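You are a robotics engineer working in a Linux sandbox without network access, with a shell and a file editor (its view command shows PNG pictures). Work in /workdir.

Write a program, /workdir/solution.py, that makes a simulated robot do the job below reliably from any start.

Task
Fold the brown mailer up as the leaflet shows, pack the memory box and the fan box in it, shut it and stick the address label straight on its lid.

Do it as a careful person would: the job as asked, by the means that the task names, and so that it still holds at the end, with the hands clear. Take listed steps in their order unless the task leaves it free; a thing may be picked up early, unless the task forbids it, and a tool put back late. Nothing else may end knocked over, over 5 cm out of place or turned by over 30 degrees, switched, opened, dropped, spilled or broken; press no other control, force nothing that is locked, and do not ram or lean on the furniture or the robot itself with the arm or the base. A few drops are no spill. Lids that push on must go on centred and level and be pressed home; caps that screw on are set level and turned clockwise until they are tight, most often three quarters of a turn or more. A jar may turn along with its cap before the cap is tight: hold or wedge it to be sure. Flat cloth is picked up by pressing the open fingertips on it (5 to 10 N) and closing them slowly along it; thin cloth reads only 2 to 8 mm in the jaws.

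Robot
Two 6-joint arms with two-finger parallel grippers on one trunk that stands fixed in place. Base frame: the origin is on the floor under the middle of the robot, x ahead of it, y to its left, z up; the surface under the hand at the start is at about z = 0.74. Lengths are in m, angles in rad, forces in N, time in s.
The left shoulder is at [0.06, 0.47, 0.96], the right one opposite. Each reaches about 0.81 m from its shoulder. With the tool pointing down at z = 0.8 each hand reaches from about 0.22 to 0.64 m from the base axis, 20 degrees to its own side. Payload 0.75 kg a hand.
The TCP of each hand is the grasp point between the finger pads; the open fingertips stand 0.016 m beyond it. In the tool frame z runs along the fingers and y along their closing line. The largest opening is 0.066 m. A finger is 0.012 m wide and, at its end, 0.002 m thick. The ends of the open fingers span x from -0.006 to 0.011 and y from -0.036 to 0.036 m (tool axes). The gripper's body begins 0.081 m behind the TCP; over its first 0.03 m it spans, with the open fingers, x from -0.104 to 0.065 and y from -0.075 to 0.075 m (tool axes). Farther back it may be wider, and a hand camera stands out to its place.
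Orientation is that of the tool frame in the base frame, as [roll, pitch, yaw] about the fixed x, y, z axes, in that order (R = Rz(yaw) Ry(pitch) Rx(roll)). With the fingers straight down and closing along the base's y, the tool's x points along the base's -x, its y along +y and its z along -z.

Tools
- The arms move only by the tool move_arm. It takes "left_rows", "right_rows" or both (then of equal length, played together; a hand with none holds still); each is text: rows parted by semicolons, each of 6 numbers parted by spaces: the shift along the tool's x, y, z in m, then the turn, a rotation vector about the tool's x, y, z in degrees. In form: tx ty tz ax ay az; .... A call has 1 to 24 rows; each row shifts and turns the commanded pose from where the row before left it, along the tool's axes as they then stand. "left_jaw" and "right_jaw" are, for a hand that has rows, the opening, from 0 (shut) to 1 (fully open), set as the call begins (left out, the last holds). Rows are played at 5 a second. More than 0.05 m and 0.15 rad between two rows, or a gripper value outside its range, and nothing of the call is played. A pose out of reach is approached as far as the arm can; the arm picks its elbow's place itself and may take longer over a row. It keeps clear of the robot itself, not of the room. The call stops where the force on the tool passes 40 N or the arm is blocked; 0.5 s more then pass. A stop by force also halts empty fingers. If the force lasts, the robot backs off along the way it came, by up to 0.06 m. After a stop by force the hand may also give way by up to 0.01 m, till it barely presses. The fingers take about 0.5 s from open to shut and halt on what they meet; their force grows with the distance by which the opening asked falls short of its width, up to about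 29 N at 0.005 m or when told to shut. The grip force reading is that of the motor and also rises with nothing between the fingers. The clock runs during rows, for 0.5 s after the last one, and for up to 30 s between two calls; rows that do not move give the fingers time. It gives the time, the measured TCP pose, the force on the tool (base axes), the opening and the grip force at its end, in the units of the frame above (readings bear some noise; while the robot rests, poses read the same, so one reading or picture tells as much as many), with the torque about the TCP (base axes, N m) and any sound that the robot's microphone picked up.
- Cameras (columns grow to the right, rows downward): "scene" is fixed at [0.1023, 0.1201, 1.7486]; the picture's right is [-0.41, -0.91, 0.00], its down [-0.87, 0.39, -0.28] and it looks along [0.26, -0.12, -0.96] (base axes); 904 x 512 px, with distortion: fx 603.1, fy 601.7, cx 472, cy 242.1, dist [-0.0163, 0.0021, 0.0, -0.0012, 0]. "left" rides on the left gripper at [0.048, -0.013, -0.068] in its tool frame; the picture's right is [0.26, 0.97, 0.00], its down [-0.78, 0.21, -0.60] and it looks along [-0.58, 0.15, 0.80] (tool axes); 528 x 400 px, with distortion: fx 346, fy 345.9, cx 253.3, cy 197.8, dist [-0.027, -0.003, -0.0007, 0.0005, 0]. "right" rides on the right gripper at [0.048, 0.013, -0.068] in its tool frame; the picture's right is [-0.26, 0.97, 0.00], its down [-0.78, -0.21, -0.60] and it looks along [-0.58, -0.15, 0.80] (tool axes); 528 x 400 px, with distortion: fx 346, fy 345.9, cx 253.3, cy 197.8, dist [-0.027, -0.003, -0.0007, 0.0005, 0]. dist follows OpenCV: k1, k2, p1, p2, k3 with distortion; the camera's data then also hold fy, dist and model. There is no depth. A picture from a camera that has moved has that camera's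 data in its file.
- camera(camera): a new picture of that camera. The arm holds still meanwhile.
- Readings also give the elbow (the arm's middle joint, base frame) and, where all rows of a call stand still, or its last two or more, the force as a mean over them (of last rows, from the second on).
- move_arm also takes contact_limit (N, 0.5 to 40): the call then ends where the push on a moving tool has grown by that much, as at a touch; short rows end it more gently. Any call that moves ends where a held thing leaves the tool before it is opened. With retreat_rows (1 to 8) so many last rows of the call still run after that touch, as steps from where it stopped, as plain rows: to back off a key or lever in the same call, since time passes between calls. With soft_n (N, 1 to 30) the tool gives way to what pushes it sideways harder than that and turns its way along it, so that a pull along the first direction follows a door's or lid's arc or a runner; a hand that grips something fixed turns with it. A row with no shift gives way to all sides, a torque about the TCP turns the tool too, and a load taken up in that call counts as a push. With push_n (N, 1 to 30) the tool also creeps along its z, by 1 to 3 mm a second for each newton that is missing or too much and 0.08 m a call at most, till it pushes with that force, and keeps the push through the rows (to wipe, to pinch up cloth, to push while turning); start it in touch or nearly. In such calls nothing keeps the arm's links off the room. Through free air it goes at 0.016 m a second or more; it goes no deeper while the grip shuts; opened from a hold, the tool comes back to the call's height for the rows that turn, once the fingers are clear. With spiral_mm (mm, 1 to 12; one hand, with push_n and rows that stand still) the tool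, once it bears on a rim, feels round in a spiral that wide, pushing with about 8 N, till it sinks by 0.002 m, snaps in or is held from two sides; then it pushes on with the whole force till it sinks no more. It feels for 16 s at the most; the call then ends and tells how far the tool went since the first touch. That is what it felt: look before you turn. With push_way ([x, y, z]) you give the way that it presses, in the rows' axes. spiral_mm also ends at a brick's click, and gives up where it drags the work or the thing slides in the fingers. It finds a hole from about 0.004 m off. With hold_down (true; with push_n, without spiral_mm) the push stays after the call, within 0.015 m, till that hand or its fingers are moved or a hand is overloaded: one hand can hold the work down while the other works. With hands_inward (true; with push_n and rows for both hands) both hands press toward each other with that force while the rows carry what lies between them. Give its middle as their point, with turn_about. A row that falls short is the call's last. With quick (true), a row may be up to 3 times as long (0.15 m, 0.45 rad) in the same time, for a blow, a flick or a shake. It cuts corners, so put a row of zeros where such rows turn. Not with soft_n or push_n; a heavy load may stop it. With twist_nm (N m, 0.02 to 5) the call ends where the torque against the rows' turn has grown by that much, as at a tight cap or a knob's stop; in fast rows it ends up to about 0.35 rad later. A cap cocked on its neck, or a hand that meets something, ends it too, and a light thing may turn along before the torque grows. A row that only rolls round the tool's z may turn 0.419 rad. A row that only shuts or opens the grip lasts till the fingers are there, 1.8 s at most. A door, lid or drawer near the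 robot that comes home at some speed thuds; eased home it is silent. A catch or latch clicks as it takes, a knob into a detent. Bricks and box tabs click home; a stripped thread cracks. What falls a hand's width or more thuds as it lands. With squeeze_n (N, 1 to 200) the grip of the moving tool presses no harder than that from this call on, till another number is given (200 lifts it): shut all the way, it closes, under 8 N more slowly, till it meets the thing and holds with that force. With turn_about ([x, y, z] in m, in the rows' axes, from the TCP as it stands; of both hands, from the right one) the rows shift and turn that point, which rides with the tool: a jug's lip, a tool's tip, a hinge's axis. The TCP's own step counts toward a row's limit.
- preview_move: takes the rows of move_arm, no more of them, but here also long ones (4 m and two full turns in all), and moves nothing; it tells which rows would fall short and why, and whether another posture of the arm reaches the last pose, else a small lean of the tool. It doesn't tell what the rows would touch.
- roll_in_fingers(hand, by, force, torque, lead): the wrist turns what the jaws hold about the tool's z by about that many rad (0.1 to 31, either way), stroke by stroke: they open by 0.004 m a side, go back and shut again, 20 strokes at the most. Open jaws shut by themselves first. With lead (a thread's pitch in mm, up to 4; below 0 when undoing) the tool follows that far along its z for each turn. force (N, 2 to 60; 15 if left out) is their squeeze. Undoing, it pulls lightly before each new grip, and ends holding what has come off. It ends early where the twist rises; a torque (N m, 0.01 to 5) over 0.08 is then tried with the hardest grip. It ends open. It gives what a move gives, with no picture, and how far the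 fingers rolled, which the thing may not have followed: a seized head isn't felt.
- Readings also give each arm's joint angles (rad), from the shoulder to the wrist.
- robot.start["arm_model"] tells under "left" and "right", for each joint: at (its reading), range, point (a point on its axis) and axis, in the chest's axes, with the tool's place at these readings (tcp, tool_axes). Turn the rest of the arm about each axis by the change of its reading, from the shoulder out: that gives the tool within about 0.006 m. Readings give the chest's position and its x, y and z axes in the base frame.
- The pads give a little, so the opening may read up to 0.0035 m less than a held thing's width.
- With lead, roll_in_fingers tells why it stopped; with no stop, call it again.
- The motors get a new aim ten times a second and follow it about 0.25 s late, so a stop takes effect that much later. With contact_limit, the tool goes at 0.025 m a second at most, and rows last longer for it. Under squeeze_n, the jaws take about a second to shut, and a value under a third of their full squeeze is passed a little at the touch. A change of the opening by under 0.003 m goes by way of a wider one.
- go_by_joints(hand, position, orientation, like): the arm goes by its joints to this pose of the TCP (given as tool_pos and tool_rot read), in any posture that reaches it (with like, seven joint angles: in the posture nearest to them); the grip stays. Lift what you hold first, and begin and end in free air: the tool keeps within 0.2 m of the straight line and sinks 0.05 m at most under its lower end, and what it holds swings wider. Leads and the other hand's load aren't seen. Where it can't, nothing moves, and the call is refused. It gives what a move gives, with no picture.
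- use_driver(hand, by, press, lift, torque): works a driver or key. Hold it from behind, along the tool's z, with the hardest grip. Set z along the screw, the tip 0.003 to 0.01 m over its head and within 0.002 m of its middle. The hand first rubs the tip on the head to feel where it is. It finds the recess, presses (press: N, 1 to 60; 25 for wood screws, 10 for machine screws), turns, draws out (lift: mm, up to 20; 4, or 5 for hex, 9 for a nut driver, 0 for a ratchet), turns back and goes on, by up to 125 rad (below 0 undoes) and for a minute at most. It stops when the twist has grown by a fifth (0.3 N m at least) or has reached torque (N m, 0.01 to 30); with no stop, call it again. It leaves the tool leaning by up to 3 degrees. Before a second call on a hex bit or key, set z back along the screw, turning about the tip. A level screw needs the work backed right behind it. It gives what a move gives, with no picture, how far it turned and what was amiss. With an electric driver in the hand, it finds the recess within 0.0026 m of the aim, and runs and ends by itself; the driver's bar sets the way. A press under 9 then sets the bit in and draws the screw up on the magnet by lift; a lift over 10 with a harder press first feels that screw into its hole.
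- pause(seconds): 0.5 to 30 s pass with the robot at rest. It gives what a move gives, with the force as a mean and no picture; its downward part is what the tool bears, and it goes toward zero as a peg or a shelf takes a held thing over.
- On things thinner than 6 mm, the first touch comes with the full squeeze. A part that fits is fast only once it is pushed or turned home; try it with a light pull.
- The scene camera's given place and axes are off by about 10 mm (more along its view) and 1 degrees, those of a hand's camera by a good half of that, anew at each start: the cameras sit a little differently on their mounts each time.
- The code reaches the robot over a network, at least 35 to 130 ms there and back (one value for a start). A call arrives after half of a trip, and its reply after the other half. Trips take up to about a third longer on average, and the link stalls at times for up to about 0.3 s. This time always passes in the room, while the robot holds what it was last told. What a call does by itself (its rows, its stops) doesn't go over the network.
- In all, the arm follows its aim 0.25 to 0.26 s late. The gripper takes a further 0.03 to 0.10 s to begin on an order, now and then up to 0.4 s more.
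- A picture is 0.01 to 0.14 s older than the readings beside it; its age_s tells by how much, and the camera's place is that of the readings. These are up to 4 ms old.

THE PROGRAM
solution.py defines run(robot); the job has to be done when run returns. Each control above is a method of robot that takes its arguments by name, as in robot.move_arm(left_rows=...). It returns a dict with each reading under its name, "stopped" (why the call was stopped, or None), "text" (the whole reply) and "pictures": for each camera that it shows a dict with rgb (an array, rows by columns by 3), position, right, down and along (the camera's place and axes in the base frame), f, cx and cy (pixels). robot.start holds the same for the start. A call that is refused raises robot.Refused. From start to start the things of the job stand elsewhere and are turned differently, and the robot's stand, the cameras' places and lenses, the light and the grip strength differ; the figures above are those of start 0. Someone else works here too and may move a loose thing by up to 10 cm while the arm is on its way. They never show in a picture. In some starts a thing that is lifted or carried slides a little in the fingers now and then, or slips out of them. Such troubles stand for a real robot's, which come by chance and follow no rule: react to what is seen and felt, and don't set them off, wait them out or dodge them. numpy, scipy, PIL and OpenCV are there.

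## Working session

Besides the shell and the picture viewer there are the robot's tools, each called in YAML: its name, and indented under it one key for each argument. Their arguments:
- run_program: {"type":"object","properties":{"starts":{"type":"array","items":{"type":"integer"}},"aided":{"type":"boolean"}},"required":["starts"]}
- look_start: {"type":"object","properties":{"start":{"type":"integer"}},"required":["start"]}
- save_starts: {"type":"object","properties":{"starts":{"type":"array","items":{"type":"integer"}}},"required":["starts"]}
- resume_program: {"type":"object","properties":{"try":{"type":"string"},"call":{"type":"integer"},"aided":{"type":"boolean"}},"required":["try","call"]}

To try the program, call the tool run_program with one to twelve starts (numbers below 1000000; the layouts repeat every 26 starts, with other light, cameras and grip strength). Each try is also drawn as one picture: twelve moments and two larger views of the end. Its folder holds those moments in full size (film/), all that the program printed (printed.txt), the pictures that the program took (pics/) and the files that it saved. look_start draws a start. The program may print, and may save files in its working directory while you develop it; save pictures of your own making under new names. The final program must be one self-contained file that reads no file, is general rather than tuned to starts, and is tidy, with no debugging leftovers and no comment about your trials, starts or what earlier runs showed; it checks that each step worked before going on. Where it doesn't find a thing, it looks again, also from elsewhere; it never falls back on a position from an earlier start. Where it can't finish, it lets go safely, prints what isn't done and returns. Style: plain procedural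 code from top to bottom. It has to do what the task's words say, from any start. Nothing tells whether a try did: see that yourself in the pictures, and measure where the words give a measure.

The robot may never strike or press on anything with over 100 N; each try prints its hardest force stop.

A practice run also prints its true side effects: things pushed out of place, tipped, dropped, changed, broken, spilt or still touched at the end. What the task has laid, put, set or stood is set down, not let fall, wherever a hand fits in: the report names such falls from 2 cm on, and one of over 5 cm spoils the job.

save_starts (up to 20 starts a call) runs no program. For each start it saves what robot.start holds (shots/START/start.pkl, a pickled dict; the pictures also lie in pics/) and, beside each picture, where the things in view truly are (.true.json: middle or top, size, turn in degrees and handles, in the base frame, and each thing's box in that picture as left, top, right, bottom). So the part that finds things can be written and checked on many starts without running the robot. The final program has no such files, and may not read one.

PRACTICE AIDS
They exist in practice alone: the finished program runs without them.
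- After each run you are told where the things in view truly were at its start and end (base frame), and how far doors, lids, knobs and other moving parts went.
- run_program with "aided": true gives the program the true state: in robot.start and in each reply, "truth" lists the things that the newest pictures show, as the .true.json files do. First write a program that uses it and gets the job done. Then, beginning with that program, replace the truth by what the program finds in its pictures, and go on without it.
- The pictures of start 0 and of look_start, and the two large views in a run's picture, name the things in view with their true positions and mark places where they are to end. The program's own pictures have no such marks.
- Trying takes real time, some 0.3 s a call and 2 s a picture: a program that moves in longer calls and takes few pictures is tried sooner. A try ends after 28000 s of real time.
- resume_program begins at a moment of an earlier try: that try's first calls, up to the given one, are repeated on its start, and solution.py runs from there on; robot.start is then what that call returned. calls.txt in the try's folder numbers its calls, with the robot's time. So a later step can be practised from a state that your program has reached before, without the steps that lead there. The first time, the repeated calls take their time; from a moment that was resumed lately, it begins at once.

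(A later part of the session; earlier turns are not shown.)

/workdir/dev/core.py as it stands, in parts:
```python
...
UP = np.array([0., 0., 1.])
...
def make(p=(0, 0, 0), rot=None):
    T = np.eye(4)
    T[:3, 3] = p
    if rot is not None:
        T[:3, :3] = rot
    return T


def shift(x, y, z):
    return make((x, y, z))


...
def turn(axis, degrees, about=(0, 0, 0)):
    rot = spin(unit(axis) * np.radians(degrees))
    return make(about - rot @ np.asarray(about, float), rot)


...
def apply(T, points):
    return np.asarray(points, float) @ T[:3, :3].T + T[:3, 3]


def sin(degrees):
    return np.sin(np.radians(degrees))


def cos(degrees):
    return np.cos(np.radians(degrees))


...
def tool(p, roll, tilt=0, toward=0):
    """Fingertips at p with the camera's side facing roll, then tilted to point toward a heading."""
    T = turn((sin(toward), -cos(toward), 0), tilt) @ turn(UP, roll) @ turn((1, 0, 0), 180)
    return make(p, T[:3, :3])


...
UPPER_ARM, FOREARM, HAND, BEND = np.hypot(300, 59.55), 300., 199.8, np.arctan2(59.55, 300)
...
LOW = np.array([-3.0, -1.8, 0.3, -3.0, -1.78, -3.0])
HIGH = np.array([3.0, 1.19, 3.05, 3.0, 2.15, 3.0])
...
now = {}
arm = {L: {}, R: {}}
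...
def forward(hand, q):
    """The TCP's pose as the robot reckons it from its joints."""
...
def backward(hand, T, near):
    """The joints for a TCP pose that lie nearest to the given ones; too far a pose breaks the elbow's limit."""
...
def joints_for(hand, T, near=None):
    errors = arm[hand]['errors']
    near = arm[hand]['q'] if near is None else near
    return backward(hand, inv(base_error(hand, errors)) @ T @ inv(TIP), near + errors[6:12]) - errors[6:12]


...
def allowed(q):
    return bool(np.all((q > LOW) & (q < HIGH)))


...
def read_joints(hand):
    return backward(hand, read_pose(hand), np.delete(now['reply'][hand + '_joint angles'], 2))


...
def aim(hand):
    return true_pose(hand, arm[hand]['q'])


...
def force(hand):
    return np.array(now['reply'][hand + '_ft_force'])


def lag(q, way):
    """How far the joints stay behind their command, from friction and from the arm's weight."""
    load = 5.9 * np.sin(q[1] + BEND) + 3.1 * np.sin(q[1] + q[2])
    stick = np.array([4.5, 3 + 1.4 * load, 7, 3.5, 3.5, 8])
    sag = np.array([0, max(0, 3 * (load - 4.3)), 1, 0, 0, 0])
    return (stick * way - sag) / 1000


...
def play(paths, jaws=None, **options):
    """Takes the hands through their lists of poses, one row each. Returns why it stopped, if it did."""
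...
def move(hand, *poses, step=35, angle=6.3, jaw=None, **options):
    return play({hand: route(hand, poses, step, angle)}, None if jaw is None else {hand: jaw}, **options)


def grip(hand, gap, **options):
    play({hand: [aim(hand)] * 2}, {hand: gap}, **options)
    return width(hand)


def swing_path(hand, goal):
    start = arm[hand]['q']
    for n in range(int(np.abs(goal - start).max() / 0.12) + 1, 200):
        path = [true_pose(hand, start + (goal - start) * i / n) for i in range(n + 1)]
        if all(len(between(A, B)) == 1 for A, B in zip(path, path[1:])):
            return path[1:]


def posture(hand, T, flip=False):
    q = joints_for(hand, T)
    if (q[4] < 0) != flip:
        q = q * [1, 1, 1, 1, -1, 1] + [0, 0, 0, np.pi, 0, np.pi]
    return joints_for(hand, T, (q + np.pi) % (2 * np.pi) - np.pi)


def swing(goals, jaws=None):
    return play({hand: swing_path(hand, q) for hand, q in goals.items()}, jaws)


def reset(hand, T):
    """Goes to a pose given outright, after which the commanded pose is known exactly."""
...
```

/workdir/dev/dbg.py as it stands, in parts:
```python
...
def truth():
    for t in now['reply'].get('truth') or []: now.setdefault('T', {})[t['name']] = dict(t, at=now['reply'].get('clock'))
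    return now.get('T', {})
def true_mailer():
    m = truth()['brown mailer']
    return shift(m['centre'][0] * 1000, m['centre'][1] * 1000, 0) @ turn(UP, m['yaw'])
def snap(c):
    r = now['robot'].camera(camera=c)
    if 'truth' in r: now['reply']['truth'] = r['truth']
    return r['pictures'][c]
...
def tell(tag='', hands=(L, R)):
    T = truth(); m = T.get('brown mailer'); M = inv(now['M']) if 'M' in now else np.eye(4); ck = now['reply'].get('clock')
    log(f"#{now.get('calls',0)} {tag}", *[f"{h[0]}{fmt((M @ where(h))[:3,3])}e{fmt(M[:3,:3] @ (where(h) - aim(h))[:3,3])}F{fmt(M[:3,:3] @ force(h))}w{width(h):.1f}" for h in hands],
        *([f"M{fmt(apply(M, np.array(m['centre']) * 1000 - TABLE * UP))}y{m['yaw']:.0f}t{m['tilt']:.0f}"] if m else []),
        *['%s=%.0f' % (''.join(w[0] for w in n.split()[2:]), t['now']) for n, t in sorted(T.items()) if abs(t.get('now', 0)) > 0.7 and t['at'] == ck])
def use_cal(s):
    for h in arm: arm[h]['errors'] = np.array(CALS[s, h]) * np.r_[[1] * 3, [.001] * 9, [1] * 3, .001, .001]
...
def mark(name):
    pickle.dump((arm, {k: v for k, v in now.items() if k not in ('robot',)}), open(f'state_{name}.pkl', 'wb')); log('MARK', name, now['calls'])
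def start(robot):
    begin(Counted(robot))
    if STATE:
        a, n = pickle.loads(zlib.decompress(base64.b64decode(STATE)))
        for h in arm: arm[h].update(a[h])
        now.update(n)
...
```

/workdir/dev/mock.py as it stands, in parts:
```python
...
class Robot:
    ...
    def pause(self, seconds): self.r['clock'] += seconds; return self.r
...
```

run_program:
  starts: [0,1,25]
  aided: true

```text
start 0: the program crashed; ended at 97 s after 33 calls; force stops 1, the hardest at 41 N; side effects: mailer left dust is still touched; picture: runs/012_start0/film.png
truly, at the start (base frame, m): brown mailer middle [0.372, 0.244, 0.741], turned -90.0 degrees; memory box middle [0.349, -0.075, 0.748], turned 179.0 degrees; brown mailer inside top [0.376, 0.244, 0.743], turned -90.0 degrees; fan box middle [0.486, -0.017, 0.751], turned 91.0 degrees; address label middle [0.357, -0.228, 0.815], turned -115.0 degrees; brown mailer back wall middle [0.463, 0.244, 0.741], turned to -0.0 degrees (shut 90.0, open 0.0); brown mailer right back ear middle [0.462, 0.129, 0.741], turned to 0.0 degrees (shut 90.0, open 0.0); brown mailer lid middle [0.552, 0.244, 0.741], turned to -0.0 degrees (shut 90.0, open 0.0); brown mailer left back ear middle [0.461, 0.359, 0.741], turned to 0.0 degrees (shut 90.0, open 0.0); brown mailer right outer wall middle [0.373, 0.116, 0.741], turned to -0.0 degrees (shut 90.0, open 0.0); brown mailer right inner wall middle [0.373, 0.042, 0.741], turned to 0.0 degrees (shut 90.0, open 0.0); brown mailer left outer wall middle [0.372, 0.371, 0.741], turned to -0.0 degrees (shut 90.0, open 0.0); brown mailer front wall middle [0.282, 0.243, 0.741], turned to 0.0 degrees (shut 90.0, open 0.0); label feeder middle [0.381, -0.24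, 0.777], turned -115.0 degrees; brown mailer right lid wing middle [0.552, 0.137, 0.741], turned to 0.0 degrees (shut 90.0, open 0.0); brown mailer left lid wing middle [0.551, 0.351, 0.741], turned to 0.0 degrees (shut 90.0, open 0.0)
truly, at the end (base frame, m): brown mailer middle [0.383, 0.242, 0.742], turned -90.0 degrees; memory box middle [0.349, -0.075, 0.748], turned 179.0 degrees; brown mailer inside top [0.387, 0.242, 0.743], turned -90.0 degrees; fan box middle [0.486, -0.017, 0.751], turned 91.0 degrees; address label middle [0.357, -0.228, 0.815], turned -115.0 degrees; brown mailer left lid wing middle [0.562, 0.349, 0.741], turned to 0.0 degrees (shut 90.0, open 0.0); brown mailer left back ear middle [0.471, 0.357, 0.742], turned to 0.2 degrees (shut 90.0, open 0.0); brown mailer lid middle [0.562, 0.242, 0.741], turned to 0.0 degrees (shut 90.0, open 0.0); brown mailer tuck flap middle [0.647, 0.243, 0.742], turned to 0.1 degrees (shut 90.0, open 0.0); brown mailer back wall middle [0.473, 0.242, 0.742], turned to -0.0 degrees (shut 90.0, open 0.0); brown mailer left outer wall middle [0.382, 0.369, 0.742], turned to 0.1 degrees (shut 90.0, open 0.0); brown mailer left wall top middle [0.382, 0.407, 0.742], turned to -0.5 degrees (shut 90.0, open 0.0); brown mailer left inner wall middle [0.382, 0.443, 0.742], turned to 0.5 degrees (shut 90.0, open 0.0); brown mailer right lid wing middle [0.562, 0.135, 0.742], turned to 0.0 degrees (shut 90.0, open 0.0); brown mailer right back ear middle [0.472, 0.127, 0.742], turned to 0.0 degrees (shut 90.0, open 0.0); brown mailer left front ear middle [0.293, 0.356, 0.742], turned to 0.0 degrees (shut 90.0, open 0.0)
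truly, parts that move: brown mailer back wall turns from 90 (shut) to 0 (open) degrees: -0 at the start, -0 to -0 on the way, -0 at the end; brown mailer right back ear turns from 90 (shut) to 0 (open) degrees: 0 at the start, 0 to 0 on the way, 0 at the end; brown mailer lid turns from 90 (shut) to 0 (open) degrees: -0 at the start, -0 to -0 on the way, 0 at the end; brown mailer left back ear turns from 90 (shut) to 0 (open) degrees: 0 at the start, 0 to 0.2 on the way, 0.2 at the end; brown mailer right outer wall turns from 90 (shut) to 0 (open) degrees: -0 at the start, -0 to -0 on the way, -0 at the end; brown mailer right inner wall turns from 90 (shut) to 0 (open) degrees: 0 at the start, 0 to 0 on the way, 0 at the end; brown mailer left outer wall turns from 90 (shut) to 0 (open) degrees: -0 at the start, -0 to 0.3 on the way, 0.1 at the end; brown mailer front wall turns from 90 (shut) to 0 (open) degrees: 0 at the start, 0 to 0 on the way, 0 at the end
Traceback (most recent call last):
  File "solution.py", line 360, in run
    pinch('left lid wing', (-82, 191, 0), 180, 59.5, -90); mark('b')
    ~~~~~^^^^^^^^^^^^^^^^^^^^^^^^^^^^^^^^^^^^^^^^^^^^^^^^
  File "solution.py", line 348, in pinch
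    move(L, P(a, a / 10, -down), angle=4, **opt); tell(a, [L])
    ~~~~^^^^^^^^^^^^^^^^^^^^^^^^^^^^^^^^^^^^^^^^
  File "solution.py", line 255, in move
    return play({hand: route(hand, poses, step, angle)}, None if jaw is None else {hand: jaw}, **options)
  File "solution.py", line 231, in play
    raise Failed('the %s arm does not reach %s %s' % (hand, T[:3, 3].round(), np.degrees(q).round()))
<run_path>.Failed: the left arm does not reach [566. 341.  18.] [ 28.  69.  40. -38.  96.  31.]

start 1: the program ran to its end; ended at 126 s after 56 calls; force stops 1, the hardest at 52 N; side effects: none; picture: runs/012_start1/film.png
truly, at the start (base frame, m): brown mailer middle [0.364, 0.248, 0.741], turned -72.0 degrees; memory box middle [0.339, -0.088, 0.748], turned -11.0 degrees; brown mailer inside top [0.368, 0.249, 0.743], turned -72.0 degrees; fan box middle [0.404, -0.174, 0.751], turned 10.0 degrees; address label middle [0.389, -0.307, 0.815], turned -99.0 degrees; brown mailer back wall middle [0.45, 0.276, 0.741], turned to -0.0 degrees (shut 90.0, open 0.0); brown mailer right outer wall middle [0.404, 0.127, 0.741], turned to -0.0 degrees (shut 90.0, open 0.0); brown mailer front wall middle [0.278, 0.219, 0.741], turned to 0.0 degrees (shut 90.0, open 0.0); brown mailer right back ear middle [0.485, 0.167, 0.741], turned to 0.0 degrees (shut 90.0, open 0.0); label feeder middle [0.414, -0.311, 0.777], turned -99.0 degrees; brown mailer right front ear middle [0.316, 0.11, 0.741], turned to -0.0 degrees (shut 90.0, open 0.0); brown mailer right wall top middle [0.416, 0.091, 0.741], turned to 0.0 degrees (shut 90.0, open 0.0); brown mailer left outer wall middle [0.324, 0.368, 0.741], turned to -0.0 degrees (shut 90.0, open 0.0);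 brown mailer left back ear middle [0.412, 0.385, 0.741], turned to 0.0 degrees (shut 90.0, open 0.0); mailer leaflet middle [0.603, -0.158, 0.873], turned -88.0 degrees; brown mailer lid middle [0.534, 0.304, 0.741], turned to -0.0 degrees (shut 90.0, open 0.0)
truly, at the end (base frame, m): brown mailer middle [0.381, 0.212, 0.742], turned -80.0 degrees; memory box middle [0.339, -0.088, 0.748], turned -11.0 degrees; brown mailer inside top [0.385, 0.212, 0.743], turned -80.0 degrees; fan box middle [0.404, -0.174, 0.751], turned 10.0 degrees; address label middle [0.389, -0.307, 0.815], turned -99.0 degrees; brown mailer left lid wing middle [0.539, 0.347, 0.746], turned to 10.5 degrees (shut 90.0, open 0.0); brown mailer left back ear middle [0.449, 0.34, 0.742], turned to 0.2 degrees (shut 90.0, open 0.0); brown mailer lid middle [0.558, 0.242, 0.742], turned to 0.0 degrees (shut 90.0, open 0.0); brown mailer back wall middle [0.47, 0.227, 0.742], turned to -0.0 degrees (shut 90.0, open 0.0); brown mailer tuck flap middle [0.642, 0.257, 0.742], turned to 0.3 degrees (shut 90.0, open 0.0); brown mailer left outer wall middle [0.359, 0.337, 0.742], turned to 0.1 degrees (shut 90.0, open 0.0); brown mailer left wall top middle [0.353, 0.374, 0.742], turned to -0.1 degrees (shut 90.0, open 0.0); brown mailer left inner wall middle [0.347, 0.41, 0.742], turned to 0.0 degrees (shut 90.0, open 0.0); brown mailer right lid wing middle [0.576, 0.137, 0.742], turned to 0.2 degrees (shut 90.0, open 0.0); brown mailer right back ear middle [0.488, 0.114, 0.742], turned to 0.4 degrees (shut 90.0, open 0.0); brown mailer left front ear middle [0.273, 0.31, 0.742], turned to 0.1 degrees (shut 90.0, open 0.0)
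truly, parts that move: brown mailer back wall turns from 90 (shut) to 0 (open) degrees: -0 at the start, -0.1 to -0 on the way, -0 at the end; brown mailer right outer wall turns from 90 (shut) to 0 (open) degrees: -0 at the start, -0 to -0 on the way, 0 at the end; brown mailer front wall turns from 90 (shut) to 0 (open) degrees: 0 at the start, 0 to 0 on the way, 0 at the end; brown mailer right back ear turns from 90 (shut) to 0 (open) degrees: 0 at the start, 0 to 0.4 on the way, 0.4 at the end; brown mailer right front ear turns from 90 (shut) to 0 (open) degrees: -0 at the start, -0 to -0 on the way, 0 at the end; brown mailer right wall top turns from 90 (shut) to 0 (open) degrees: 0 at the start, 0 to 0 on the way, 0 at the end; brown mailer left outer wall turns from 90 (shut) to 0 (open) degrees: -0 at the start, -0 to 0.3 on the way, 0.1 at the end; brown mailer left back ear turns from 90 (shut) to 0 (open) degrees: 0 at the start, 0 to 0.2 on the way, 0.2 at the end

start 25: the program crashed; ended at 23 s after 20 calls; force stops 0; side effects: mailer left dust is still touched; picture: runs/012_start25/film.png
truly, at the start (base frame, m): brown mailer middle [0.404, 0.244, 0.741], turned -95.0 degrees; memory box middle [0.479, -0.156, 0.748], turned 93.0 degrees; brown mailer inside top [0.408, 0.244, 0.743], turned -95.0 degrees; fan box middle [0.366, -0.147, 0.751], turned 158.0 degrees; address label middle [0.395, -0.305, 0.815], turned -93.0 degrees; brown mailer front wall middle [0.314, 0.251, 0.741], turned to 0.0 degrees (shut 90.0, open 0.0); brown mailer back wall middle [0.494, 0.237, 0.741], turned to -0.0 degrees (shut 90.0, open 0.0); label feeder middle [0.42, -0.306, 0.777], turned -93.0 degrees; brown mailer right outer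 wall middle [0.393, 0.117, 0.741], turned to -0.0 degrees (shut 90.0, open 0.0); brown mailer left outer wall middle [0.414, 0.371, 0.741], turned to -0.0 degrees (shut 90.0, open 0.0); brown mailer right front ear middle [0.306, 0.137, 0.741], turned to -0.0 degrees (shut 90.0, open 0.0); brown mailer left front ear middle [0.325, 0.366, 0.741], turned to -0.0 degrees (shut 90.0, open 0.0); brown mailer right back ear middle [0.483, 0.122, 0.741], turned to 0.0 degrees (shut 90.0, open 0.0); brown mailer left back ear middle [0.502, 0.351, 0.741], turned to 0.0 degrees (shut 90.0, open 0.0); brown mailer right wall top middle [0.39, 0.08, 0.741], turned to 0.0 degrees (shut 90.0, open 0.0); brown mailer left wall top middle [0.417, 0.408, 0.741], turned to 0.0 degrees (shut 90.0, open 0.0)
truly, at the end (base frame, m): brown mailer middle [0.411, 0.248, 0.742], turned -94.0 degrees; memory box middle [0.479, -0.156, 0.748], turned 93.0 degrees; brown mailer inside top [0.415, 0.248, 0.743], turned -94.0 degrees; fan box middle [0.366, -0.147, 0.751], turned 158.0 degrees; address label middle [0.395, -0.305, 0.815], turned -93.0 degrees; brown mailer left lid wing middle [0.598, 0.342, 0.741], turned to 0.0 degrees (shut 90.0, open 0.0); brown mailer left back ear middle [0.508, 0.356, 0.742], turned to 0.1 degrees (shut 90.0, open 0.0); brown mailer lid middle [0.59, 0.235, 0.741], turned to 0.0 degrees (shut 90.0, open 0.0); brown mailer tuck flap middle [0.675, 0.229, 0.742], turned to 0.1 degrees (shut 90.0, open 0.0); brown mailer back wall middle [0.502, 0.241, 0.742], turned to -0.0 degrees (shut 90.0, open 0.0); brown mailer left outer wall middle [0.42, 0.375, 0.742], turned to 0.3 degrees (shut 90.0, open 0.0); brown mailer left wall top middle [0.423, 0.412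, 0.742], turned to -0.9 degrees (shut 90.0, open 0.0); brown mailer right lid wing middle [0.582, 0.128, 0.742], turned to 0.0 degrees (shut 90.0, open 0.0); brown mailer left inner wall middle [0.426, 0.449, 0.742], turned to 0.8 degrees (shut 90.0, open 0.0); brown mailer right back ear middle [0.492, 0.127, 0.742], turned to 0.0 degrees (shut 90.0, open 0.0); brown mailer left front ear middle [0.331, 0.369, 0.742], turned to 0.0 degrees (shut 90.0, open 0.0)
truly, parts that move: brown mailer front wall turns from 90 (shut) to 0 (open) degrees: 0 at the start, 0 to 0 on the way, 0 at the end; brown mailer back wall turns from 90 (shut) to 0 (open) degrees: -0 at the start, -0 to -0 on the way, -0 at the end; brown mailer right outer wall turns from 90 (shut) to 0 (open) degrees: -0 at the start, -0 to -0 on the way, 0 at the end; brown mailer left outer wall turns from 90 (shut) to 0 (open) degrees: -0 at the start, -0 to 0.4 on the way, 0.3 at the end; brown mailer right front ear turns from 90 (shut) to 0 (open) degrees: -0 at the start, -0 to -0 on the way, 0 at the end; brown mailer left front ear turns from 90 (shut) to 0 (open) degrees: -0 at the start, -0 to -0 on the way, 0 at the end; brown mailer right back ear turns from 90 (shut) to 0 (open) degrees: 0 at the start, 0 to 0 on the way, 0 at the end; brown mailer left back ear turns from 90 (shut) to 0 (open) degrees: 0 at the start, 0 to 0.1 on the way, 0.1 at the end
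Traceback (most recent call last):
  File "solution.py", line 360, in run
    pinch('left lid wing', (-82, 191, 0), 180, 59.5, -90); mark('b')
    ~~~~~^^^^^^^^^^^^^^^^^^^^^^^^^^^^^^^^^^^^^^^^^^^^^^^^
  File "solution.py", line 348, in pinch
    move(L, P(a, a / 10, -down), angle=4, **opt); tell(a, [L])
    ~~~~^^^^^^^^^^^^^^^^^^^^^^^^^^^^^^^^^^^^^^^^
  File "solution.py", line 255, in move
    return play({hand: route(hand, poses, step, angle)}, None if jaw is None else {hand: jaw}, **options)
  File "solution.py", line 231, in play
    raise Failed('the %s arm does not reach %s %s' % (hand, T[:3, 3].round(), np.degrees(q).round()))
<run_path>.Failed: the left arm does not reach [605. 334.  20.] [ 27.  69.  35. -34.  88.  20.]
```

```bash
cd /workdir && dev/r 3
```

```text
runs/012_start0 15:59:06
#1 reset l(4,57,212)e(-1,-1,-3)F(0,1,2)w66.2 M(0,0,1)y-90t0
#3 over l(-206,-6,6)e(0,-6,-4)F(0,1,2)w66.2 M(0,0,1)y-90t0
  !! 4 {'stopped': 'stopped in row 4 (left hand): the force on the tool passed its limit at 41 N (the readings are from after the '}
#4 down l(-206,-6,2)e(0,0,0)F(1,0,4)w65.7 M(0,0,1)y-90t0
#19 shut l(-206,-0,2)e(-0,-0,8)F(-3,-5,12)w52.0 M(3,3,2)y-90t0
#20 15 l(-203,-2,9)e(1,-2,7)F(-2,-4,5)w51.6 M(3,3,2)y-90t0
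#21 30 l(-200,-2,16)e(-1,-2,6)F(-3,-6,5)w51.5 M(3,3,2)y-90t0
#22 50 l(-190,-1,25)e(1,-1,5)F(-3,-5,2)w51.6 M(3,3,2)y-90t0
#25 up l(-202,-4,91)e(-1,-4,5)F(3,4,-4)w65.6 M(3,3,2)y-90t0
MARK a 26
#28 over l(-117,186,3)e(-3,-5,-7)F(-1,-4,8)w65.7 M(0,0,2)y-90t0
#29 down l(-117,186,2)e(-3,-5,8)F(-5,-18,25)w65.9 M(0,0,2)y-90t0
#31 shut l(-121,188,2)e(-7,-3,8)F(-5,-19,24)w52.9 M(-2,3,2)y-90t0
#32 15 l(-117,192,9)e(-6,1,6)F(-5,-11,17)w50.9 M(-1,8,2)y-90t0
#33 30 l(-114,193,16)e(-7,2,5)F(-5,-9,14)w50.5 M(-1,8,2)y-90t0
runs/012_start1 15:59:06
#1 reset l(18,16,266)e(-0,0,-2)F(1,1,3)w66.0 M(0,0,1)y-72t0
#3 over l(-208,-3,6)e(-2,-3,-4)F(2,1,2)w66.0 M(0,0,1)y-72t0
  !! 4 {'stopped': 'stopped in row 4 (left hand): the force on the tool passed its limit at 52 N (the readings are from after the '}
#4 down l(-209,-3,2)e(0,0,0)F(-0,-2,6)w65.8 M(0,0,1)y-72t0
#18 shut l(-209,-0,3)e(-3,-0,8)F(-3,0,12)w39.7 M(4,3,2)y-72t0
#19 15 l(-209,-5,9)e(-5,-5,6)F(-4,-3,2)w20.2 M(5,2,2)y-71t0
#20 30 l(-205,-4,16)e(-6,-4,6)F(-3,-3,2)w0.2 M(5,2,2)y-71t0
#21 50 l(-197,-3,25)e(-6,-3,6)F(-4,-2,3)w0.2 M(5,2,2)y-71t0
#24 up l(-206,-4,91)e(-5,-4,4)F(5,2,-4)w66.1 M(5,2,2)y-71t0
MARK a 25
#27 over l(-115,187,3)e(-2,-4,-6)F(1,0,5)w66.0 M(-0,0,2)y-71t0
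#28 down l(-115,187,2)e(-2,-4,8)F(-4,-9,29)w66.1 M(-0,0,2)y-71t0
#30 shut l(-119,188,2)e(-6,-3,8)F(-6,-11,30)w54.8 M(-4,4,2)y-70t0
#31 15 l(-115,193,10)e(-3,2,8)F(-8,-10,21)w54.8 M(-2,7,2)y-70t0 llw=15
#32 30 l(-111,193,18)e(-4,2,7)F(-7,-8,20)w54.8 M(-2,7,2)y-70t0 llw=30
#33 50 l(-104,193,27)e(-6,2,7)F(-9,-9,16)w54.5 M(-2,7,2)y-70t0 llw=50
#36 up l(-109,188,79)e(-1,-3,-7)F(7,7,-3)w66.1 M(-2,7,2)y-70t0 llw=20
#40 gripped l(-93,189,21)e(1,-2,-2)F(-3,-6,11)w9.5 M(17,0,2)y-72t0 llw=31
70 51.5 22.3
90 16.3 16.3
120 13.0 -0.0
#50 ('lift', 0) M(37,-5,2)y-80t0 llw=10
#51 ('lift', 20) M(37,-5,2)y-80t0 llw=10
#52 ('lift', 50) M(37,-5,2)y-80t0 llw=10
#53 ('lift', 0) M(37,-5,2)y-80t0 llw=10
MARK b 56
runs/012_start25 15:59:06
#1 reset l(1,-16,264)e(-0,-1,-3)F(-1,0,3)w65.8 M(0,0,1)y-95t0
#3 over l(-206,-4,6)e(-0,-4,-4)F(0,1,2)w65.8 M(0,0,1)y-95t0
#4 down l(-207,-3,3)e(-1,-3,2)F(1,-10,34)w65.6 M(0,0,1)y-95t0
#6 shut l(-213,-3,3)e(-7,-3,3)F(-3,-1,7)w52.4 M(-4,-0,2)y-95t0
#7 15 l(-210,-2,9)e(-7,-2,1)F(-4,-14,25)w50.7 M(-3,1,2)y-95t0
#8 30 l(-207,-1,17)e(-8,-1,-0)F(-4,-6,12)w50.7 M(-3,2,2)y-95t0
#9 50 l(-201,-1,24)e(-10,-1,-2)F(-4,-7,17)w49.9 M(-3,2,2)y-95t0
#12 up l(-205,-3,76)e(-5,-3,-11)F(2,5,-5)w66.1 M(-3,2,2)y-95t0 liw=1 lwt=-1
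MARK a 13
#15 over l(-115,185,4)e(-2,-6,-6)F(0,-2,9)w66.1 M(0,0,2)y-95t0 liw=1 lwt=-1
#16 down l(-115,186,3)e(-2,-5,3)F(-1,-8,19)w66.1 M(0,0,2)y-95t0 liw=1 lwt=-1
#18 shut l(-120,187,3)e(-7,-4,3)F(-1,-6,12)w52.4 M(-2,2,2)y-94t0 liw=1 lwt=-1
#19 15 l(-118,189,10)e(-7,-2,1)F(-4,-14,13)w51.2 M(-1,4,2)y-94t0 liw=1 lwt=-1
#20 30 l(-115,190,17)e(-8,-1,0)F(-5,-13,12)w50.8 M(-1,5,2)y-94t0 liw=1 lwt=-1
```

```bash
cd /workdir
sed -n 1,22p dev/calfit.py; cat dev/e4.py | head -30; grep -n "lead" dev/lib1.py; head -c 900 runs/012_start1/calls.txt
```

```text
exec(open('dev/kin.py').read()); import pickle
from scipy.optimize import least_squares
np.set_printoptions(precision=1, suppress=True, linewidth=200)
def grav(h,q):
    def U(q):
        s=SIDE[h]; p,R=fk(h,q); w=p-HAND*R[:,2]; e=0.96+UP*np.cos(q[1]+BEND)
        return 9.81*(0.8*(0.96+.7*(e-.96))+0.73*(e+.55*(w[2]-e))+0.65*(w+0.085*R[:,2]-0.012*R[:,0])[2])
    return np.array([-(U(q+d)-U(q-d))/2e-4 for d in np.eye(6)*1e-4])
for s in (0,1,25):
  for h in ('left','right'):
    O=[o for o in pickle.load(open(f'/tmp/cal{s}.pkl','rb')) if o['h']==h and o['n']>150 and o['md']<.45]
    for o in O:
        p=np.array(o['r'][h+'_tool_pos']); R=Rot.from_euler('xyz',o['r'][h+'_tool_rot']).as_matrix()
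        o['q']=ik(h,p,R,joints(o['r'],h)); o['mc']=R.T@(o['c0']-p*1000); o['mR']=R.T@o['R0']; o['g']=grav(h,o['q'])
        o['W']=np.linalg.cholesky(np.linalg.inv(np.linalg.inv(o['H'])*4+np.diag([.5]*3+[.003]*3)**2)).T
    for name,use in [('mount+offs',[1,1,1,1,0,0,0,0]),('+flex',[1,1,1,1,1,0,0,0]),('+gravlash',[1,1,1,1,0,1,0,0]),('+movelash',[1,1,1,1,0,0,1,0]),('+base',[1,1,1,1,0,0,0,1]),('all',[1,1,1,1,1,1,1,0])]:
        sig=np.concatenate([np.array(a)*u for a,u in zip([[4]*3,[8]*3,[40]*6,[.5,.5,5],[0,5,5,20,20,20],[8]*6,[8]*6,[3,3,3,10,10]],use)])
        def res(y,rep=False):
            x=y*sig; out=[];E=[]
            for o in O:
                p,R=fk(h,o['q']+(x[6:12]+x[15:21]*o['g']+x[21:27]*np.tanh(o['g']/.02)+x[27:33]*np.sign(o['lead']))/1000); p=p*1000
                Q=Rot.from_rotvec([x[36]/1000,x[37]/1000,x[14]/1000]).as_matrix(); p=Q@(p-o['tB'])+o['tB']+[x[12],x[13],0]+x[33:36]; R=Q@R
def run(robot):
    init(robot)
    T = {t['name']: t for t in robot.start['truth']}; m = np.array(T['brown mailer']['centre'])
    rng = np.random.default_rng(int(m[0]*1000))
    for h, N in (('left', 26), ('right', 14)):
        s = SIDE[h]; al = unit([-0.58, -0.15*s, 0.8]); cp = np.array([0.048, 0.013*s, -0.068])
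        k = 0
        while k < N:
            R = Rot.random(random_state=rng).as_matrix(); a = R @ al
            if a[2] > -0.6 or R[2,2] > -0.4: continue
            p = m + [rng.uniform(0, .06), rng.uniform(-.06, .04), 0] - a * rng.uniform(0.2, 0.34) - R @ cp
            if p[2] < 0.83 or p[0] > (0.46 if p[1] > 0.2 else 0.40) or p[0] < 0.27: continue
            with np.errstate(all='ignore'): q = ik(h, p, R, S['q'][h])
            if not np.all((q > LOW+.05) & (q < HIGH-.05)) or q[4] < 0.3 or abs(q[3]) > 1.7 or np.abs(q - S['q'][h]).max() > 1.5: continue
            if min(fk(h, S['q'][h] + (q - S['q'][h]) * t)[0][2] for t in np.linspace(0, 1, 10)) < 0.82: continue
            if (p - 0.15*R[:,2])[0] > (0.5 if h=='left' else 0.38): continue
            swing({h: q}); tell(h); snap(h); k += 1
        if h == 'left': swing({h: np.array([-0.1, 0.1, 1.4, 0, 1.5, 0])})
    pickle.dump(LOG, open('log.pkl','wb'))
19:    S['cmd'] = {h: pose(h) for h in HANDS}; S['aim'] = dict(S['cmd']); S['lead'] = {h: np.zeros(6) for h in HANDS}
36:                S['lead'][h] = np.clip(S['lead'][h] + 3 * (q - S['q'][h]), -STICK, STICK); S['q'][h] = q
37:                p, R = fk(h, q + S['lead'][h]); p0, R0 = S['cmd'][h]; S['cmd'][h] = p, R
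45:            for h in paths: S['cmd'][h] = S['aim'][h] = pose(h); S['q'][h] = joints(r, h); S['lead'][h] *= 0
61:    LOG.append(dict(r=S['last'], cam=c, pic=r2['pictures'][c], truth=r2.get('truth'), cmd=dict(S['cmd']), aim=dict(S['aim']), lead=dict(S['lead'])))
1 0.8 s go_by_joints
2 3.4 s move_arm
3 4.7 s move_arm
4 6.1 s move_arm
5 11.4 s move_arm
6 16.8 s move_arm
7 22.1 s move_arm
8 27.5 s move_arm
9 32.9 s move_arm
10 38.2 s move_arm
11 43.6 s move_arm
12 48.9 s move_arm
13 54.2 s move_arm
14 59.6 s move_arm
15 65.0 s move_arm
16 70.8 s move_arm
17 73.8 s move_arm
18 73.8 s camera
19 75.3 s move_arm
20 76.6 s move_arm
21 78.4 s move_arm
22 79.7 s move_arm
23 80.7 s move_arm
24 80.7 s camera
25 81.5 s go_by_joints
26 83.9 s move_arm
27 85.1 s move_arm
28 86.4 s move_arm
29 92.6 s move_arm
30 92.6 s camera
31 94.0 s move_arm
32 95.3 s move_arm
33 97.1 s move_arm
34 98.4 s move_arm
35 99.4 s move_arm
36 99.4 s camera
37 100.2 s go_by_joints
38 103.2 s move_arm
39 104.7 s move_arm
40 106.1 s move_arm
41 107.0 s move_arm
42 108.4 s move_arm
43 110.1 s move_arm
44 111.5 s move_arm
45 112.8 s move_arm
46 114.2 s move_arm
47 115.7 s move_arm
48 11
```

```bash
cd /workdir && python3 - <<'E'
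s=open('dev/dbg.py').read()
s+='''
def ang(n): return truth()['brown mailer ' + n]['now']
SERVO = []
_row_to = row_to
def row_to(hand, T):
    r = _row_to(hand, T); SERVO.append(('c', hand, backward(hand, arm[hand]['command'], arm[hand]['q']))); return r
'''
open('dev/dbg.py','w').write(s)
E
cat > dev/e8.py <<'E'
def run(robot):
    start(robot); use_cal(1); snap('scene'); now['M'] = true_mailer()
    reset(L, shift(0, 0, 20) @ aim(L))
    name, H, d, l, roll = 'left lid wing', np.array((-82, 191, 1.5)), 180, 59.5, -90
    e = np.array([cos(d), sin(d), 0])
    G = lambda a, r, o=0, z=0: now['M'] @ tool(H + r * (e * cos(a) + UP * sin(a)) + o * (e * sin(a) - UP * cos(a)) + (z + 4) * UP, roll, a - 90, d)
    move(L, G(40, 90, 0), jaw=28); move(L, G(40, 80, 17), G(40, 45, 17), G(55, 45), G(55, 25), step=8); grip(L, 0); tell('gripped', [L]); snap(L); mark('a')
    for a, t in ((70, 0), (90, 0), (90, 0), (90, 8), (120, 0), (135, 0)):
        if not allowed(joints_for(L, G(a, 25))): continue
        move(L, G(a, 25)); b = ang(name)
        if t: now['reply'] = now['robot'].pause(seconds=t)
        move(L, G(max(55, a - 45), 30), jaw=66); c = ang(name); now['reply'] = now['robot'].pause(seconds=3); tell((a, b, c), []); now['M'] = true_mailer()
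        move(L, G(max(55, c), 25)); grip(L, 0)
    for z in (0, 15, 30, 60, 90, 0):
        move(L, G(70, 25, 0, z), step=10); tell(('lift', z), [])
    grip(L, 66); move(L, G(70, 120), G(70, 120, 0, 100)); mark('b')
    rng = np.random.default_rng(1); reset(R, shift(0, 0, -10) @ aim(R)); SERVO.clear()
    global lag
    lag = lambda q, way: 0 * q
    for i in range(22):
        goal = {}
        for h in arm:
            while h not in goal:
                T = tool((rng.uniform(280, 520 if h == L else 400), rng.uniform(170, 500) if h == L else rng.uniform(-300, -50), rng.uniform(150, 200)), rng.uniform(0, 360), rng.uniform(0, 40), rng.uniform(0, 360)); q = posture(h, T)
                if allowed(q) and q[4] > .3 and abs(q - arm[h]['q']).max() < 1.3 and min(P[2, 3] for P in swing_path(h, q)) > 140 and apply(T, (0, 0, -150))[0] < (560 if h == L else 400): goal[h] = q
        swing(goal)
        for k in range(4):
            if k: play({h: swing_path(h, np.clip(arm[h]['q'] + rng.normal(0, .03, 6), LOW + .01, HIGH - .01)) + [] for h in arm})
            for h in arm: SERVO.append(('r', h, read_joints(h), force(h)))
    pickle.dump(SERVO, open('servo.pkl', 'wb'))
E
dev/b e8 && python3 dev/mock.py 1 2>&1 | tail -3
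```

```text
15:59:43
                       ~~~~~~~^^^^^^^^^^^^^^^^^^^^^
KeyError: 'brown mailer left lid wing'
```

resume_program:
  try: "012_start1"
  call: 36
  aided: true

```text
start 1: the program ran to its end; ended at 296 s after 129 calls; force stops 1, the hardest at 52 N; side effects: none; picture: runs/013_start1/film.png
truly, at the start (base frame, m): brown mailer middle [0.364, 0.248, 0.741], turned -72.0 degrees; memory box middle [0.339, -0.088, 0.748], turned -11.0 degrees; brown mailer inside top [0.368, 0.249, 0.743], turned -72.0 degrees; fan box middle [0.404, -0.174, 0.751], turned 10.0 degrees; address label middle [0.389, -0.307, 0.815], turned -99.0 degrees; brown mailer back wall middle [0.45, 0.276, 0.741], turned to -0.0 degrees (shut 90.0, open 0.0); brown mailer right outer wall middle [0.404, 0.127, 0.741], turned to -0.0 degrees (shut 90.0, open 0.0); brown mailer front wall middle [0.278, 0.219, 0.741], turned to 0.0 degrees (shut 90.0, open 0.0); brown mailer right back ear middle [0.485, 0.167, 0.741], turned to 0.0 degrees (shut 90.0, open 0.0); label feeder middle [0.414, -0.311, 0.777], turned -99.0 degrees; brown mailer right front ear middle [0.316, 0.11, 0.741], turned to -0.0 degrees (shut 90.0, open 0.0); brown mailer right wall top middle [0.416, 0.091, 0.741], turned to 0.0 degrees (shut 90.0, open 0.0); brown mailer left outer wall middle [0.324, 0.368, 0.741], turned to -0.0 degrees (shut 90.0, open 0.0); brown mailer left back ear middle [0.412, 0.385, 0.741], turned to 0.0 degrees (shut 90.0, open 0.0); mailer leaflet middle [0.603, -0.158, 0.873], turned -88.0 degrees; brown mailer lid middle [0.534, 0.304, 0.741], turned to -0.0 degrees (shut 90.0, open 0.0)
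truly, at the end (base frame, m): brown mailer middle [0.397, 0.197, 0.742], turned -79.0 degrees; memory box middle [0.339, -0.088, 0.748], turned -11.0 degrees; brown mailer inside top [0.401, 0.198, 0.743], turned -79.0 degrees; fan box middle [0.404, -0.174, 0.751], turned 10.0 degrees; address label middle [0.389, -0.307, 0.815], turned -99.0 degrees; label feeder middle [0.414, -0.311, 0.777], turned -99.0 degrees; brown mailer left inner wall middle [0.357, 0.395, 0.742], turned to 0.0 degrees (shut 90.0, open 0.0); brown mailer left wall top middle [0.364, 0.359, 0.742], turned to -0.1 degrees (shut 90.0, open 0.0); brown mailer left outer wall middle [0.372, 0.322, 0.742], turned to 0.0 degrees (shut 90.0, open 0.0); brown mailer left front ear middle [0.287, 0.292, 0.742], turned to 0.2 degrees (shut 90.0, open 0.0); brown mailer left back ear middle [0.462, 0.328, 0.742], turned to 0.3 degrees (shut 90.0, open 0.0); mailer leaflet middle [0.603, -0.158, 0.873], turned -88.0 degrees; brown mailer right inner wall middle [0.437, 0.0, 0.744], turned to 1.1 degrees (shut 90.0, open 0.0); brown mailer front wall middle [0.309, 0.179, 0.742], turned to 0.0 degrees (shut 90.0, open 0.0); brown mailer left lid wing middle [0.554, 0.326, 0.763], turned to 59.0 degrees (shut 90.0, open 0.0); brown mailer right wall top middle [0.43, 0.036, 0.742], turned to 1.2 degrees (shut 90.0, open 0.0)
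truly, parts that move: brown mailer back wall turns from 90 (shut) to 0 (open) degrees: -0 at the start, -0.1 to -0 on the way, -0 at the end; brown mailer right outer wall turns from 90 (shut) to 0 (open) degrees: -0 at the start, -0 to 0.4 on the way, 0.4 at the end; brown mailer front wall turns from 90 (shut) to 0 (open) degrees: 0 at the start, 0 to 0 on the way, 0 at the end; brown mailer right back ear turns from 90 (shut) to 0 (open) degrees: 0 at the start, 0 to 0.3 on the way, 0.3 at the end; brown mailer right front ear turns from 90 (shut) to 0 (open) degrees: -0 at the start, -0 to 1.4 on the way, 1.4 at the end; brown mailer right wall top turns from 90 (shut) to 0 (open) degrees: 0 at the start, 0 to 1.2 on the way, 1.2 at the end; brown mailer left outer wall turns from 90 (shut) to 0 (open) degrees: -0 at the start, -0 to 0.1 on the way, 0 at the end; brown mailer left back ear turns from 90 (shut) to 0 (open) degrees: 0 at the start, 0 to 0.3 on the way, 0.3 at the end
```

```bash
cd /workdir && dev/r 3
```

```text
runs/013_start1 16:03:44
#5 gripped l(-96,189,22)e(0,-2,-4)F(-3,-4,9)w7.6 M(16,-0,2)y-72t0 llw=30
MARK a 6
#9 (70, 53.0, 23.0) M(22,3,2)y-73t0 llw=23
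#14 (90, 81.1, 38.2) M(22,-0,2)y-75t0 llw=38
#19 (90, 89.4, 42.3) M(6,0,2)y-77t0 llw=42
#25 (90, 89.5, 51.6) M(4,3,2)y-77t0 llw=52
#30 (120, 119.9, 59.0) M(4,3,2)y-79t0 llw=59
#33 ('lift', 0) M(0,0,2)y-78t0 llw=70
#34 ('lift', 15) M(-3,2,7)y-78t2 llw=68
#35 ('lift', 30) M(-3,-0,17)y-78t5 llw=66
#36 ('lift', 60) M(-5,-2,38)y-78t11 llw=60
#37 ('lift', 90) M(-7,-1,61)y-78t16 llw=55
#38 ('lift', 0) M(-2,-2,2)y-79t0 llw=70
MARK b 40
```

```bash
cd /workdir && cat > dev/servofit.py <<'E'
exec(open('dev/core.py').read()); import pickle,sys
np.set_printoptions(precision=1,suppress=True,linewidth=200)
def grav(h,q):
    def U(q):
        T=forward(h,q); p=T[:3,3]/1000; Rm=T[:3,:3]; w=p-HAND/1000*Rm[:,2]; e=.22+UPPER_ARM/1000*np.cos(q[1]+BEND)
        return 9.81*(0.8*(.7*e)+0.73*(e+.55*(w[2]-e))+0.65*(w+0.085*Rm[:,2]-0.012*Rm[:,0])[2])
    return np.array([-(U(q+d)-U(q-d))/2e-4 for d in np.eye(6)*1e-4])
for f in sys.argv[1:]:
  S=pickle.load(open(f,'rb'))
  for h in (L,R):
    seq=[s for s in S if s[1]==h]; G=np.array([grav(h,s[2]) for s in seq]); rd=np.array([s[0]=='r' for s in seq]); Q=np.array([s[2] for s in seq])*1000
    for j in range(6):
        def sim(x):
            q=Q[0,j]; out=[]
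            for c,g,r in zip(Q[:,j],G[:,j],rd):
                if r: out.append(c-q); q=c
                else: m=c+x[2]*g+x[3]; b=abs(x[0]+x[1]*abs(g)); q=min(max(q,m-b),m+b)
            return np.r_[out,x*.1]
        r=least_squares(sim,[5,0,0,0.],loss='soft_l1',f_scale=2); print(h,j,'g %.1f..%.1f'%(G[:,j].min(),G[:,j].max()),r.x,'sd %.1f'%r.fun.std())
E
python3 dev/servofit.py runs/013_start1/servo.pkl
```

```text
left 0 g -0.0..-0.0 [ 4.5 -0.   0.   0.8] sd 2.8
left 1 g 1.6..6.9 [2.7 1.7 2.4 1.1] sd 3.0
left 2 g 1.9..3.2 [-0.8  3.4  4.2  0.5] sd 3.5
left 3 g -0.3..0.2 [ 1.3 14.1 17.5  1.5] sd 2.6
left 4 g -0.3..0.2 [ 2.9  3.9  6.3 -2.4] sd 3.7
left 5 g -0.0..0.0 [  6.8 -11.8   7.4   0.9] sd 4.2
right 0 g -0.0..-0.0 [ 4.7  0.   0.  -0.9] sd 2.5
right 1 g 2.2..7.6 [2.5 1.6 2.4 2.6] sd 2.7
right 2 g 2.1..3.2 [-1.   3.2  6.2 -5.7] sd 3.8
right 3 g -0.3..0.2 [ 2.9  4.8 15.1  0.1] sd 3.1
right 4 g -0.3..0.3 [ 1.2  6.7  4.  -2.3] sd 3.4
right 5 g -0.1..0.0 [ 6.6  3.4 27.8 -0.7] sd 3.7
```

```bash
cd /workdir && python3 - <<'E'
s=open('dev/core.py').read()
a=s.index("    load = 5.9"); b=s.index("    return (stick * way")
s=s[:a]+'''    s, c = np.sin([q[1] + q[2], q[3], q[4]]), np.cos([q[1] + q[2], q[3], q[4]])
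    elbow = 3.09 * s[0] + 0.54 * (s[0] * c[2] + c[0] * c[1] * s[2])
    shoulder = 5.82 * np.sin(q[1] + BEND) + elbow
    stick = np.array([4.6, 2.6 + 1.65 * abs(shoulder), 3 * elbow, 3.5, 3, 6.7])
    sag = np.array([0, 2.4 * shoulder + 2, 4.3 * elbow, -8.6 * s.prod(), -2, 0])
'''+s[b:]
open('dev/core.py','w').write(s)
E
cat > dev/e9.py <<'E'
def wait(t): now['reply'] = now['robot'].pause(seconds=t)
def run(robot):
    start(robot); use_cal(1); snap('scene'); now['M'] = true_mailer()
    name, H, d, l, roll = 'left lid wing', np.array((-82, 191, 1.5)), 180, 59.5, -90
    e = np.array([cos(d), sin(d), 0])
    G = lambda a, r, o=0, z=0: now['M'] @ tool(H + r * (e * cos(a) + UP * sin(a)) + o * (e * sin(a) - UP * cos(a)) + z * UP, roll, a - 90, d)
    move(L, G(60, 90), G(60, 25)); grip(L, 0); tell('gripped', [L])
    for a, t in ((120, 4), (120, 8), (120, 30)):
        move(L, G(a, 25)); b = ang(name); wait(t)
        move(L, G(75, 28), jaw=66); c = ang(name); tell((a, b, c), []); now['M'] = true_mailer()
        move(L, G(c, 25)); grip(L, 0)
    move(L, G(122, 25)); grip(L, 10); move(L, G(122, 45)); tell('x', [L])
    F = lambda a, r: now['M'] @ tool(H + r * (e * cos(a) + UP * sin(a)) + 3 * UP, roll, 25, d) @ shift(0, -33, 0)
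    move(L, F(125, 45), jaw=66); tell('y', [L])
    for a in (140, 160, 175): move(L, F(a, 42), step=6); tell(a, [L])
    snap(L); move(L, shift(0, 0, 80) @ F(150, 42)); tell('free', [L]); mark('a')
    M = now['M'] = true_mailer(); H = np.array((-168, 0, 0.)); l = 66; ax = np.cross(e, UP); down = 7
    P = lambda a, inw, z: M @ make(z * UP - inw * e) @ turn(ax, a, H + 3 * UP + e * (l - 60)) @ tool(H + e * (l + 5 - 33) + 2.4 * UP, roll, -1.2, d)
    swing({L: posture(L, P(0, 0, 90))}, {L: 66}); move(L, P(0, 0, 8), step=20); tell('over', [L]); move(L, P(0, 0, -down), step=4); tell('down', [L])
    grip(L, 0, squeeze_n=11); snap(L); tell('shut', [L])
    for a in (15, 30, 55):
        move(L, P(a, a / 10, -down), angle=4); tell(a, [L])
    mark('b')
E
dev/b e9 013 b
```

```text
16:04:19runs/013_start1/state_b.pkl 40
```

resume_program:
  try: "013_start1"
  call: 76
  aided: true

```text
start 1: the program crashed; ended at 179 s after 3 calls; force stops 0; side effects: mailer left dust is still touched; picture: runs/014_start1/film.png
truly, at the start (base frame, m): brown mailer middle [0.364, 0.248, 0.741], turned -72.0 degrees; memory box middle [0.339, -0.088, 0.748], turned -11.0 degrees; brown mailer inside top [0.368, 0.249, 0.743], turned -72.0 degrees; fan box middle [0.404, -0.174, 0.751], turned 10.0 degrees; address label middle [0.389, -0.307, 0.815], turned -99.0 degrees; brown mailer back wall middle [0.45, 0.276, 0.741], turned to -0.0 degrees (shut 90.0, open 0.0); brown mailer right outer wall middle [0.404, 0.127, 0.741], turned to -0.0 degrees (shut 90.0, open 0.0); brown mailer front wall middle [0.278, 0.219, 0.741], turned to 0.0 degrees (shut 90.0, open 0.0); brown mailer right back ear middle [0.485, 0.167, 0.741], turned to 0.0 degrees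 (shut 90.0, open 0.0); label feeder middle [0.414, -0.311, 0.777], turned -99.0 degrees; brown mailer right front ear middle [0.316, 0.11, 0.741], turned to -0.0 degrees (shut 90.0, open 0.0); brown mailer right wall top middle [0.416, 0.091, 0.741], turned to 0.0 degrees (shut 90.0, open 0.0); brown mailer left outer wall middle [0.324, 0.368, 0.741], turned to -0.0 degrees (shut 90.0, open 0.0); brown mailer left back ear middle [0.412, 0.385, 0.741], turned to 0.0 degrees (shut 90.0, open 0.0); mailer leaflet middle [0.603, -0.158, 0.873], turned -88.0 degrees; brown mailer lid middle [0.534, 0.304, 0.741], turned to -0.0 degrees (shut 90.0, open 0.0)
truly, at the end (base frame, m): brown mailer middle [0.397, 0.196, 0.742], turned -79.0 degrees; memory box middle [0.339, -0.088, 0.748], turned -11.0 degrees; brown mailer inside top [0.401, 0.197, 0.743], turned -79.0 degrees; fan box middle [0.404, -0.174, 0.751], turned 10.0 degrees; address label middle [0.389, -0.307, 0.815], turned -99.0 degrees; brown mailer left lid wing middle [0.555, 0.324, 0.764], turned to 59.6 degrees (shut 90.0, open 0.0); brown mailer lid middle [0.573, 0.231, 0.742], turned to 0.2 degrees (shut 90.0, open 0.0); brown mailer left back ear middle [0.462, 0.326, 0.742], turned to 0.3 degrees (shut 90.0, open 0.0); brown mailer tuck flap middle [0.657, 0.248, 0.743], turned to 0.5 degrees (shut 90.0, open 0.0); brown mailer back wall middle [0.486, 0.214, 0.742], turned to 0.0 degrees (shut 90.0, open 0.0); brown mailer left outer wall middle [0.372, 0.321, 0.742], turned to 0.0 degrees (shut 90.0, open 0.0); brown mailer left wall top middle [0.365, 0.358, 0.743], turned to -0.1 degrees (shut 90.0, open 0.0); brown mailer right lid wing middle [0.594, 0.126, 0.742], turned to 0.3 degrees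 (shut 90.0, open 0.0); brown mailer left inner wall middle [0.358, 0.394, 0.743], turned to 0.0 degrees (shut 90.0, open 0.0); brown mailer right back ear middle [0.507, 0.101, 0.742], turned to 0.3 degrees (shut 90.0, open 0.0); brown mailer left front ear middle [0.287, 0.292, 0.742], turned to 0.2 degrees (shut 90.0, open 0.0)
truly, parts that move: brown mailer back wall turns from 90 (shut) to 0 (open) degrees: -0 at the start, -0.1 to -0 on the way, 0 at the end; brown mailer right outer wall turns from 90 (shut) to 0 (open) degrees: -0 at the start, -0 to -0 on the way, 0 at the end; brown mailer front wall turns from 90 (shut) to 0 (open) degrees: 0 at the start, 0 to 0 on the way, 0 at the end; brown mailer right back ear turns from 90 (shut) to 0 (open) degrees: 0 at the start, 0 to 0.3 on the way, 0.3 at the end; brown mailer right front ear turns from 90 (shut) to 0 (open) degrees: -0 at the start, -0 to -0 on the way, -0 at the end; brown mailer right wall top turns from 90 (shut) to 0 (open) degrees: 0 at the start, 0 to 0 on the way, 0 at the end; brown mailer left outer wall turns from 90 (shut) to 0 (open) degrees: -0 at the start, -0 to 0.1 on the way, 0 at the end; brown mailer left back ear turns from 90 (shut) to 0 (open) degrees: 0 at the start, 0 to 0.3 on the way, 0.3 at the end
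Traceback (most recent call last):
  File "solution.py", line 352, in run
    move(L, G(a, 25)); b = ang(name); wait(t)
    ~~~~^^^^^^^^^^^^^
  File "solution.py", line 257, in move
    return play({hand: route(hand, poses, step, angle)}, None if jaw is None else {hand: jaw}, **options)
  File "solution.py", line 233, in play
    raise Failed('the %s arm does not reach %s %s' % (hand, T[:3, 3].round(), np.degrees(q).round()))
<run_path>.Failed: the left arm does not reach [571. 302.  23.] [ 27.  70.  30. -24.  97.  41.]
```

```bash
cd /workdir && dev/r 3 1; sed -n 70,80p runs/013_start1/calls.txt
```

```text
runs/014_start1 16:05:40
#43 gripped l(-91,191,23)e(3,0,0)F(-3,-7,2)w1.9 M(1,-0,2)y-79t0 llw=60
70 166.4 s move_arm
71 167.3 s move_arm
72 168.7 s move_arm
73 169.8 s move_arm
74 172.4 s move_arm
75 174.2 s move_arm
76 176.0 s move_arm
77 176.8 s go_by_joints
78 179.9 s move_arm
79 180.7 s move_arm
80 181.4 s move_armTraceback (most recent call last):
  File "/workdir/dev/mont.py", line 6, in <module>
    w = int(max(i.width for i in ims)*sc); h = int(max(i.height for i in ims)*sc)
            ~~~^^^^^^^^^^^^^^^^^^^^^^
ValueError: max() iterable argument is empty
```

```bash
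cd /workdir && sed -i "s/grip(L, 0); tell('gripped', \[L\])/grip(L, 0); move(L, shift(-45, 70, 0) @ aim(L), step=10); now['M'] = true_mailer(); tell('gripped', [L])/" dev/e9.py && dev/b e9 013 b
```

```text
16:05:47runs/013_start1/state_b.pkl 40
```

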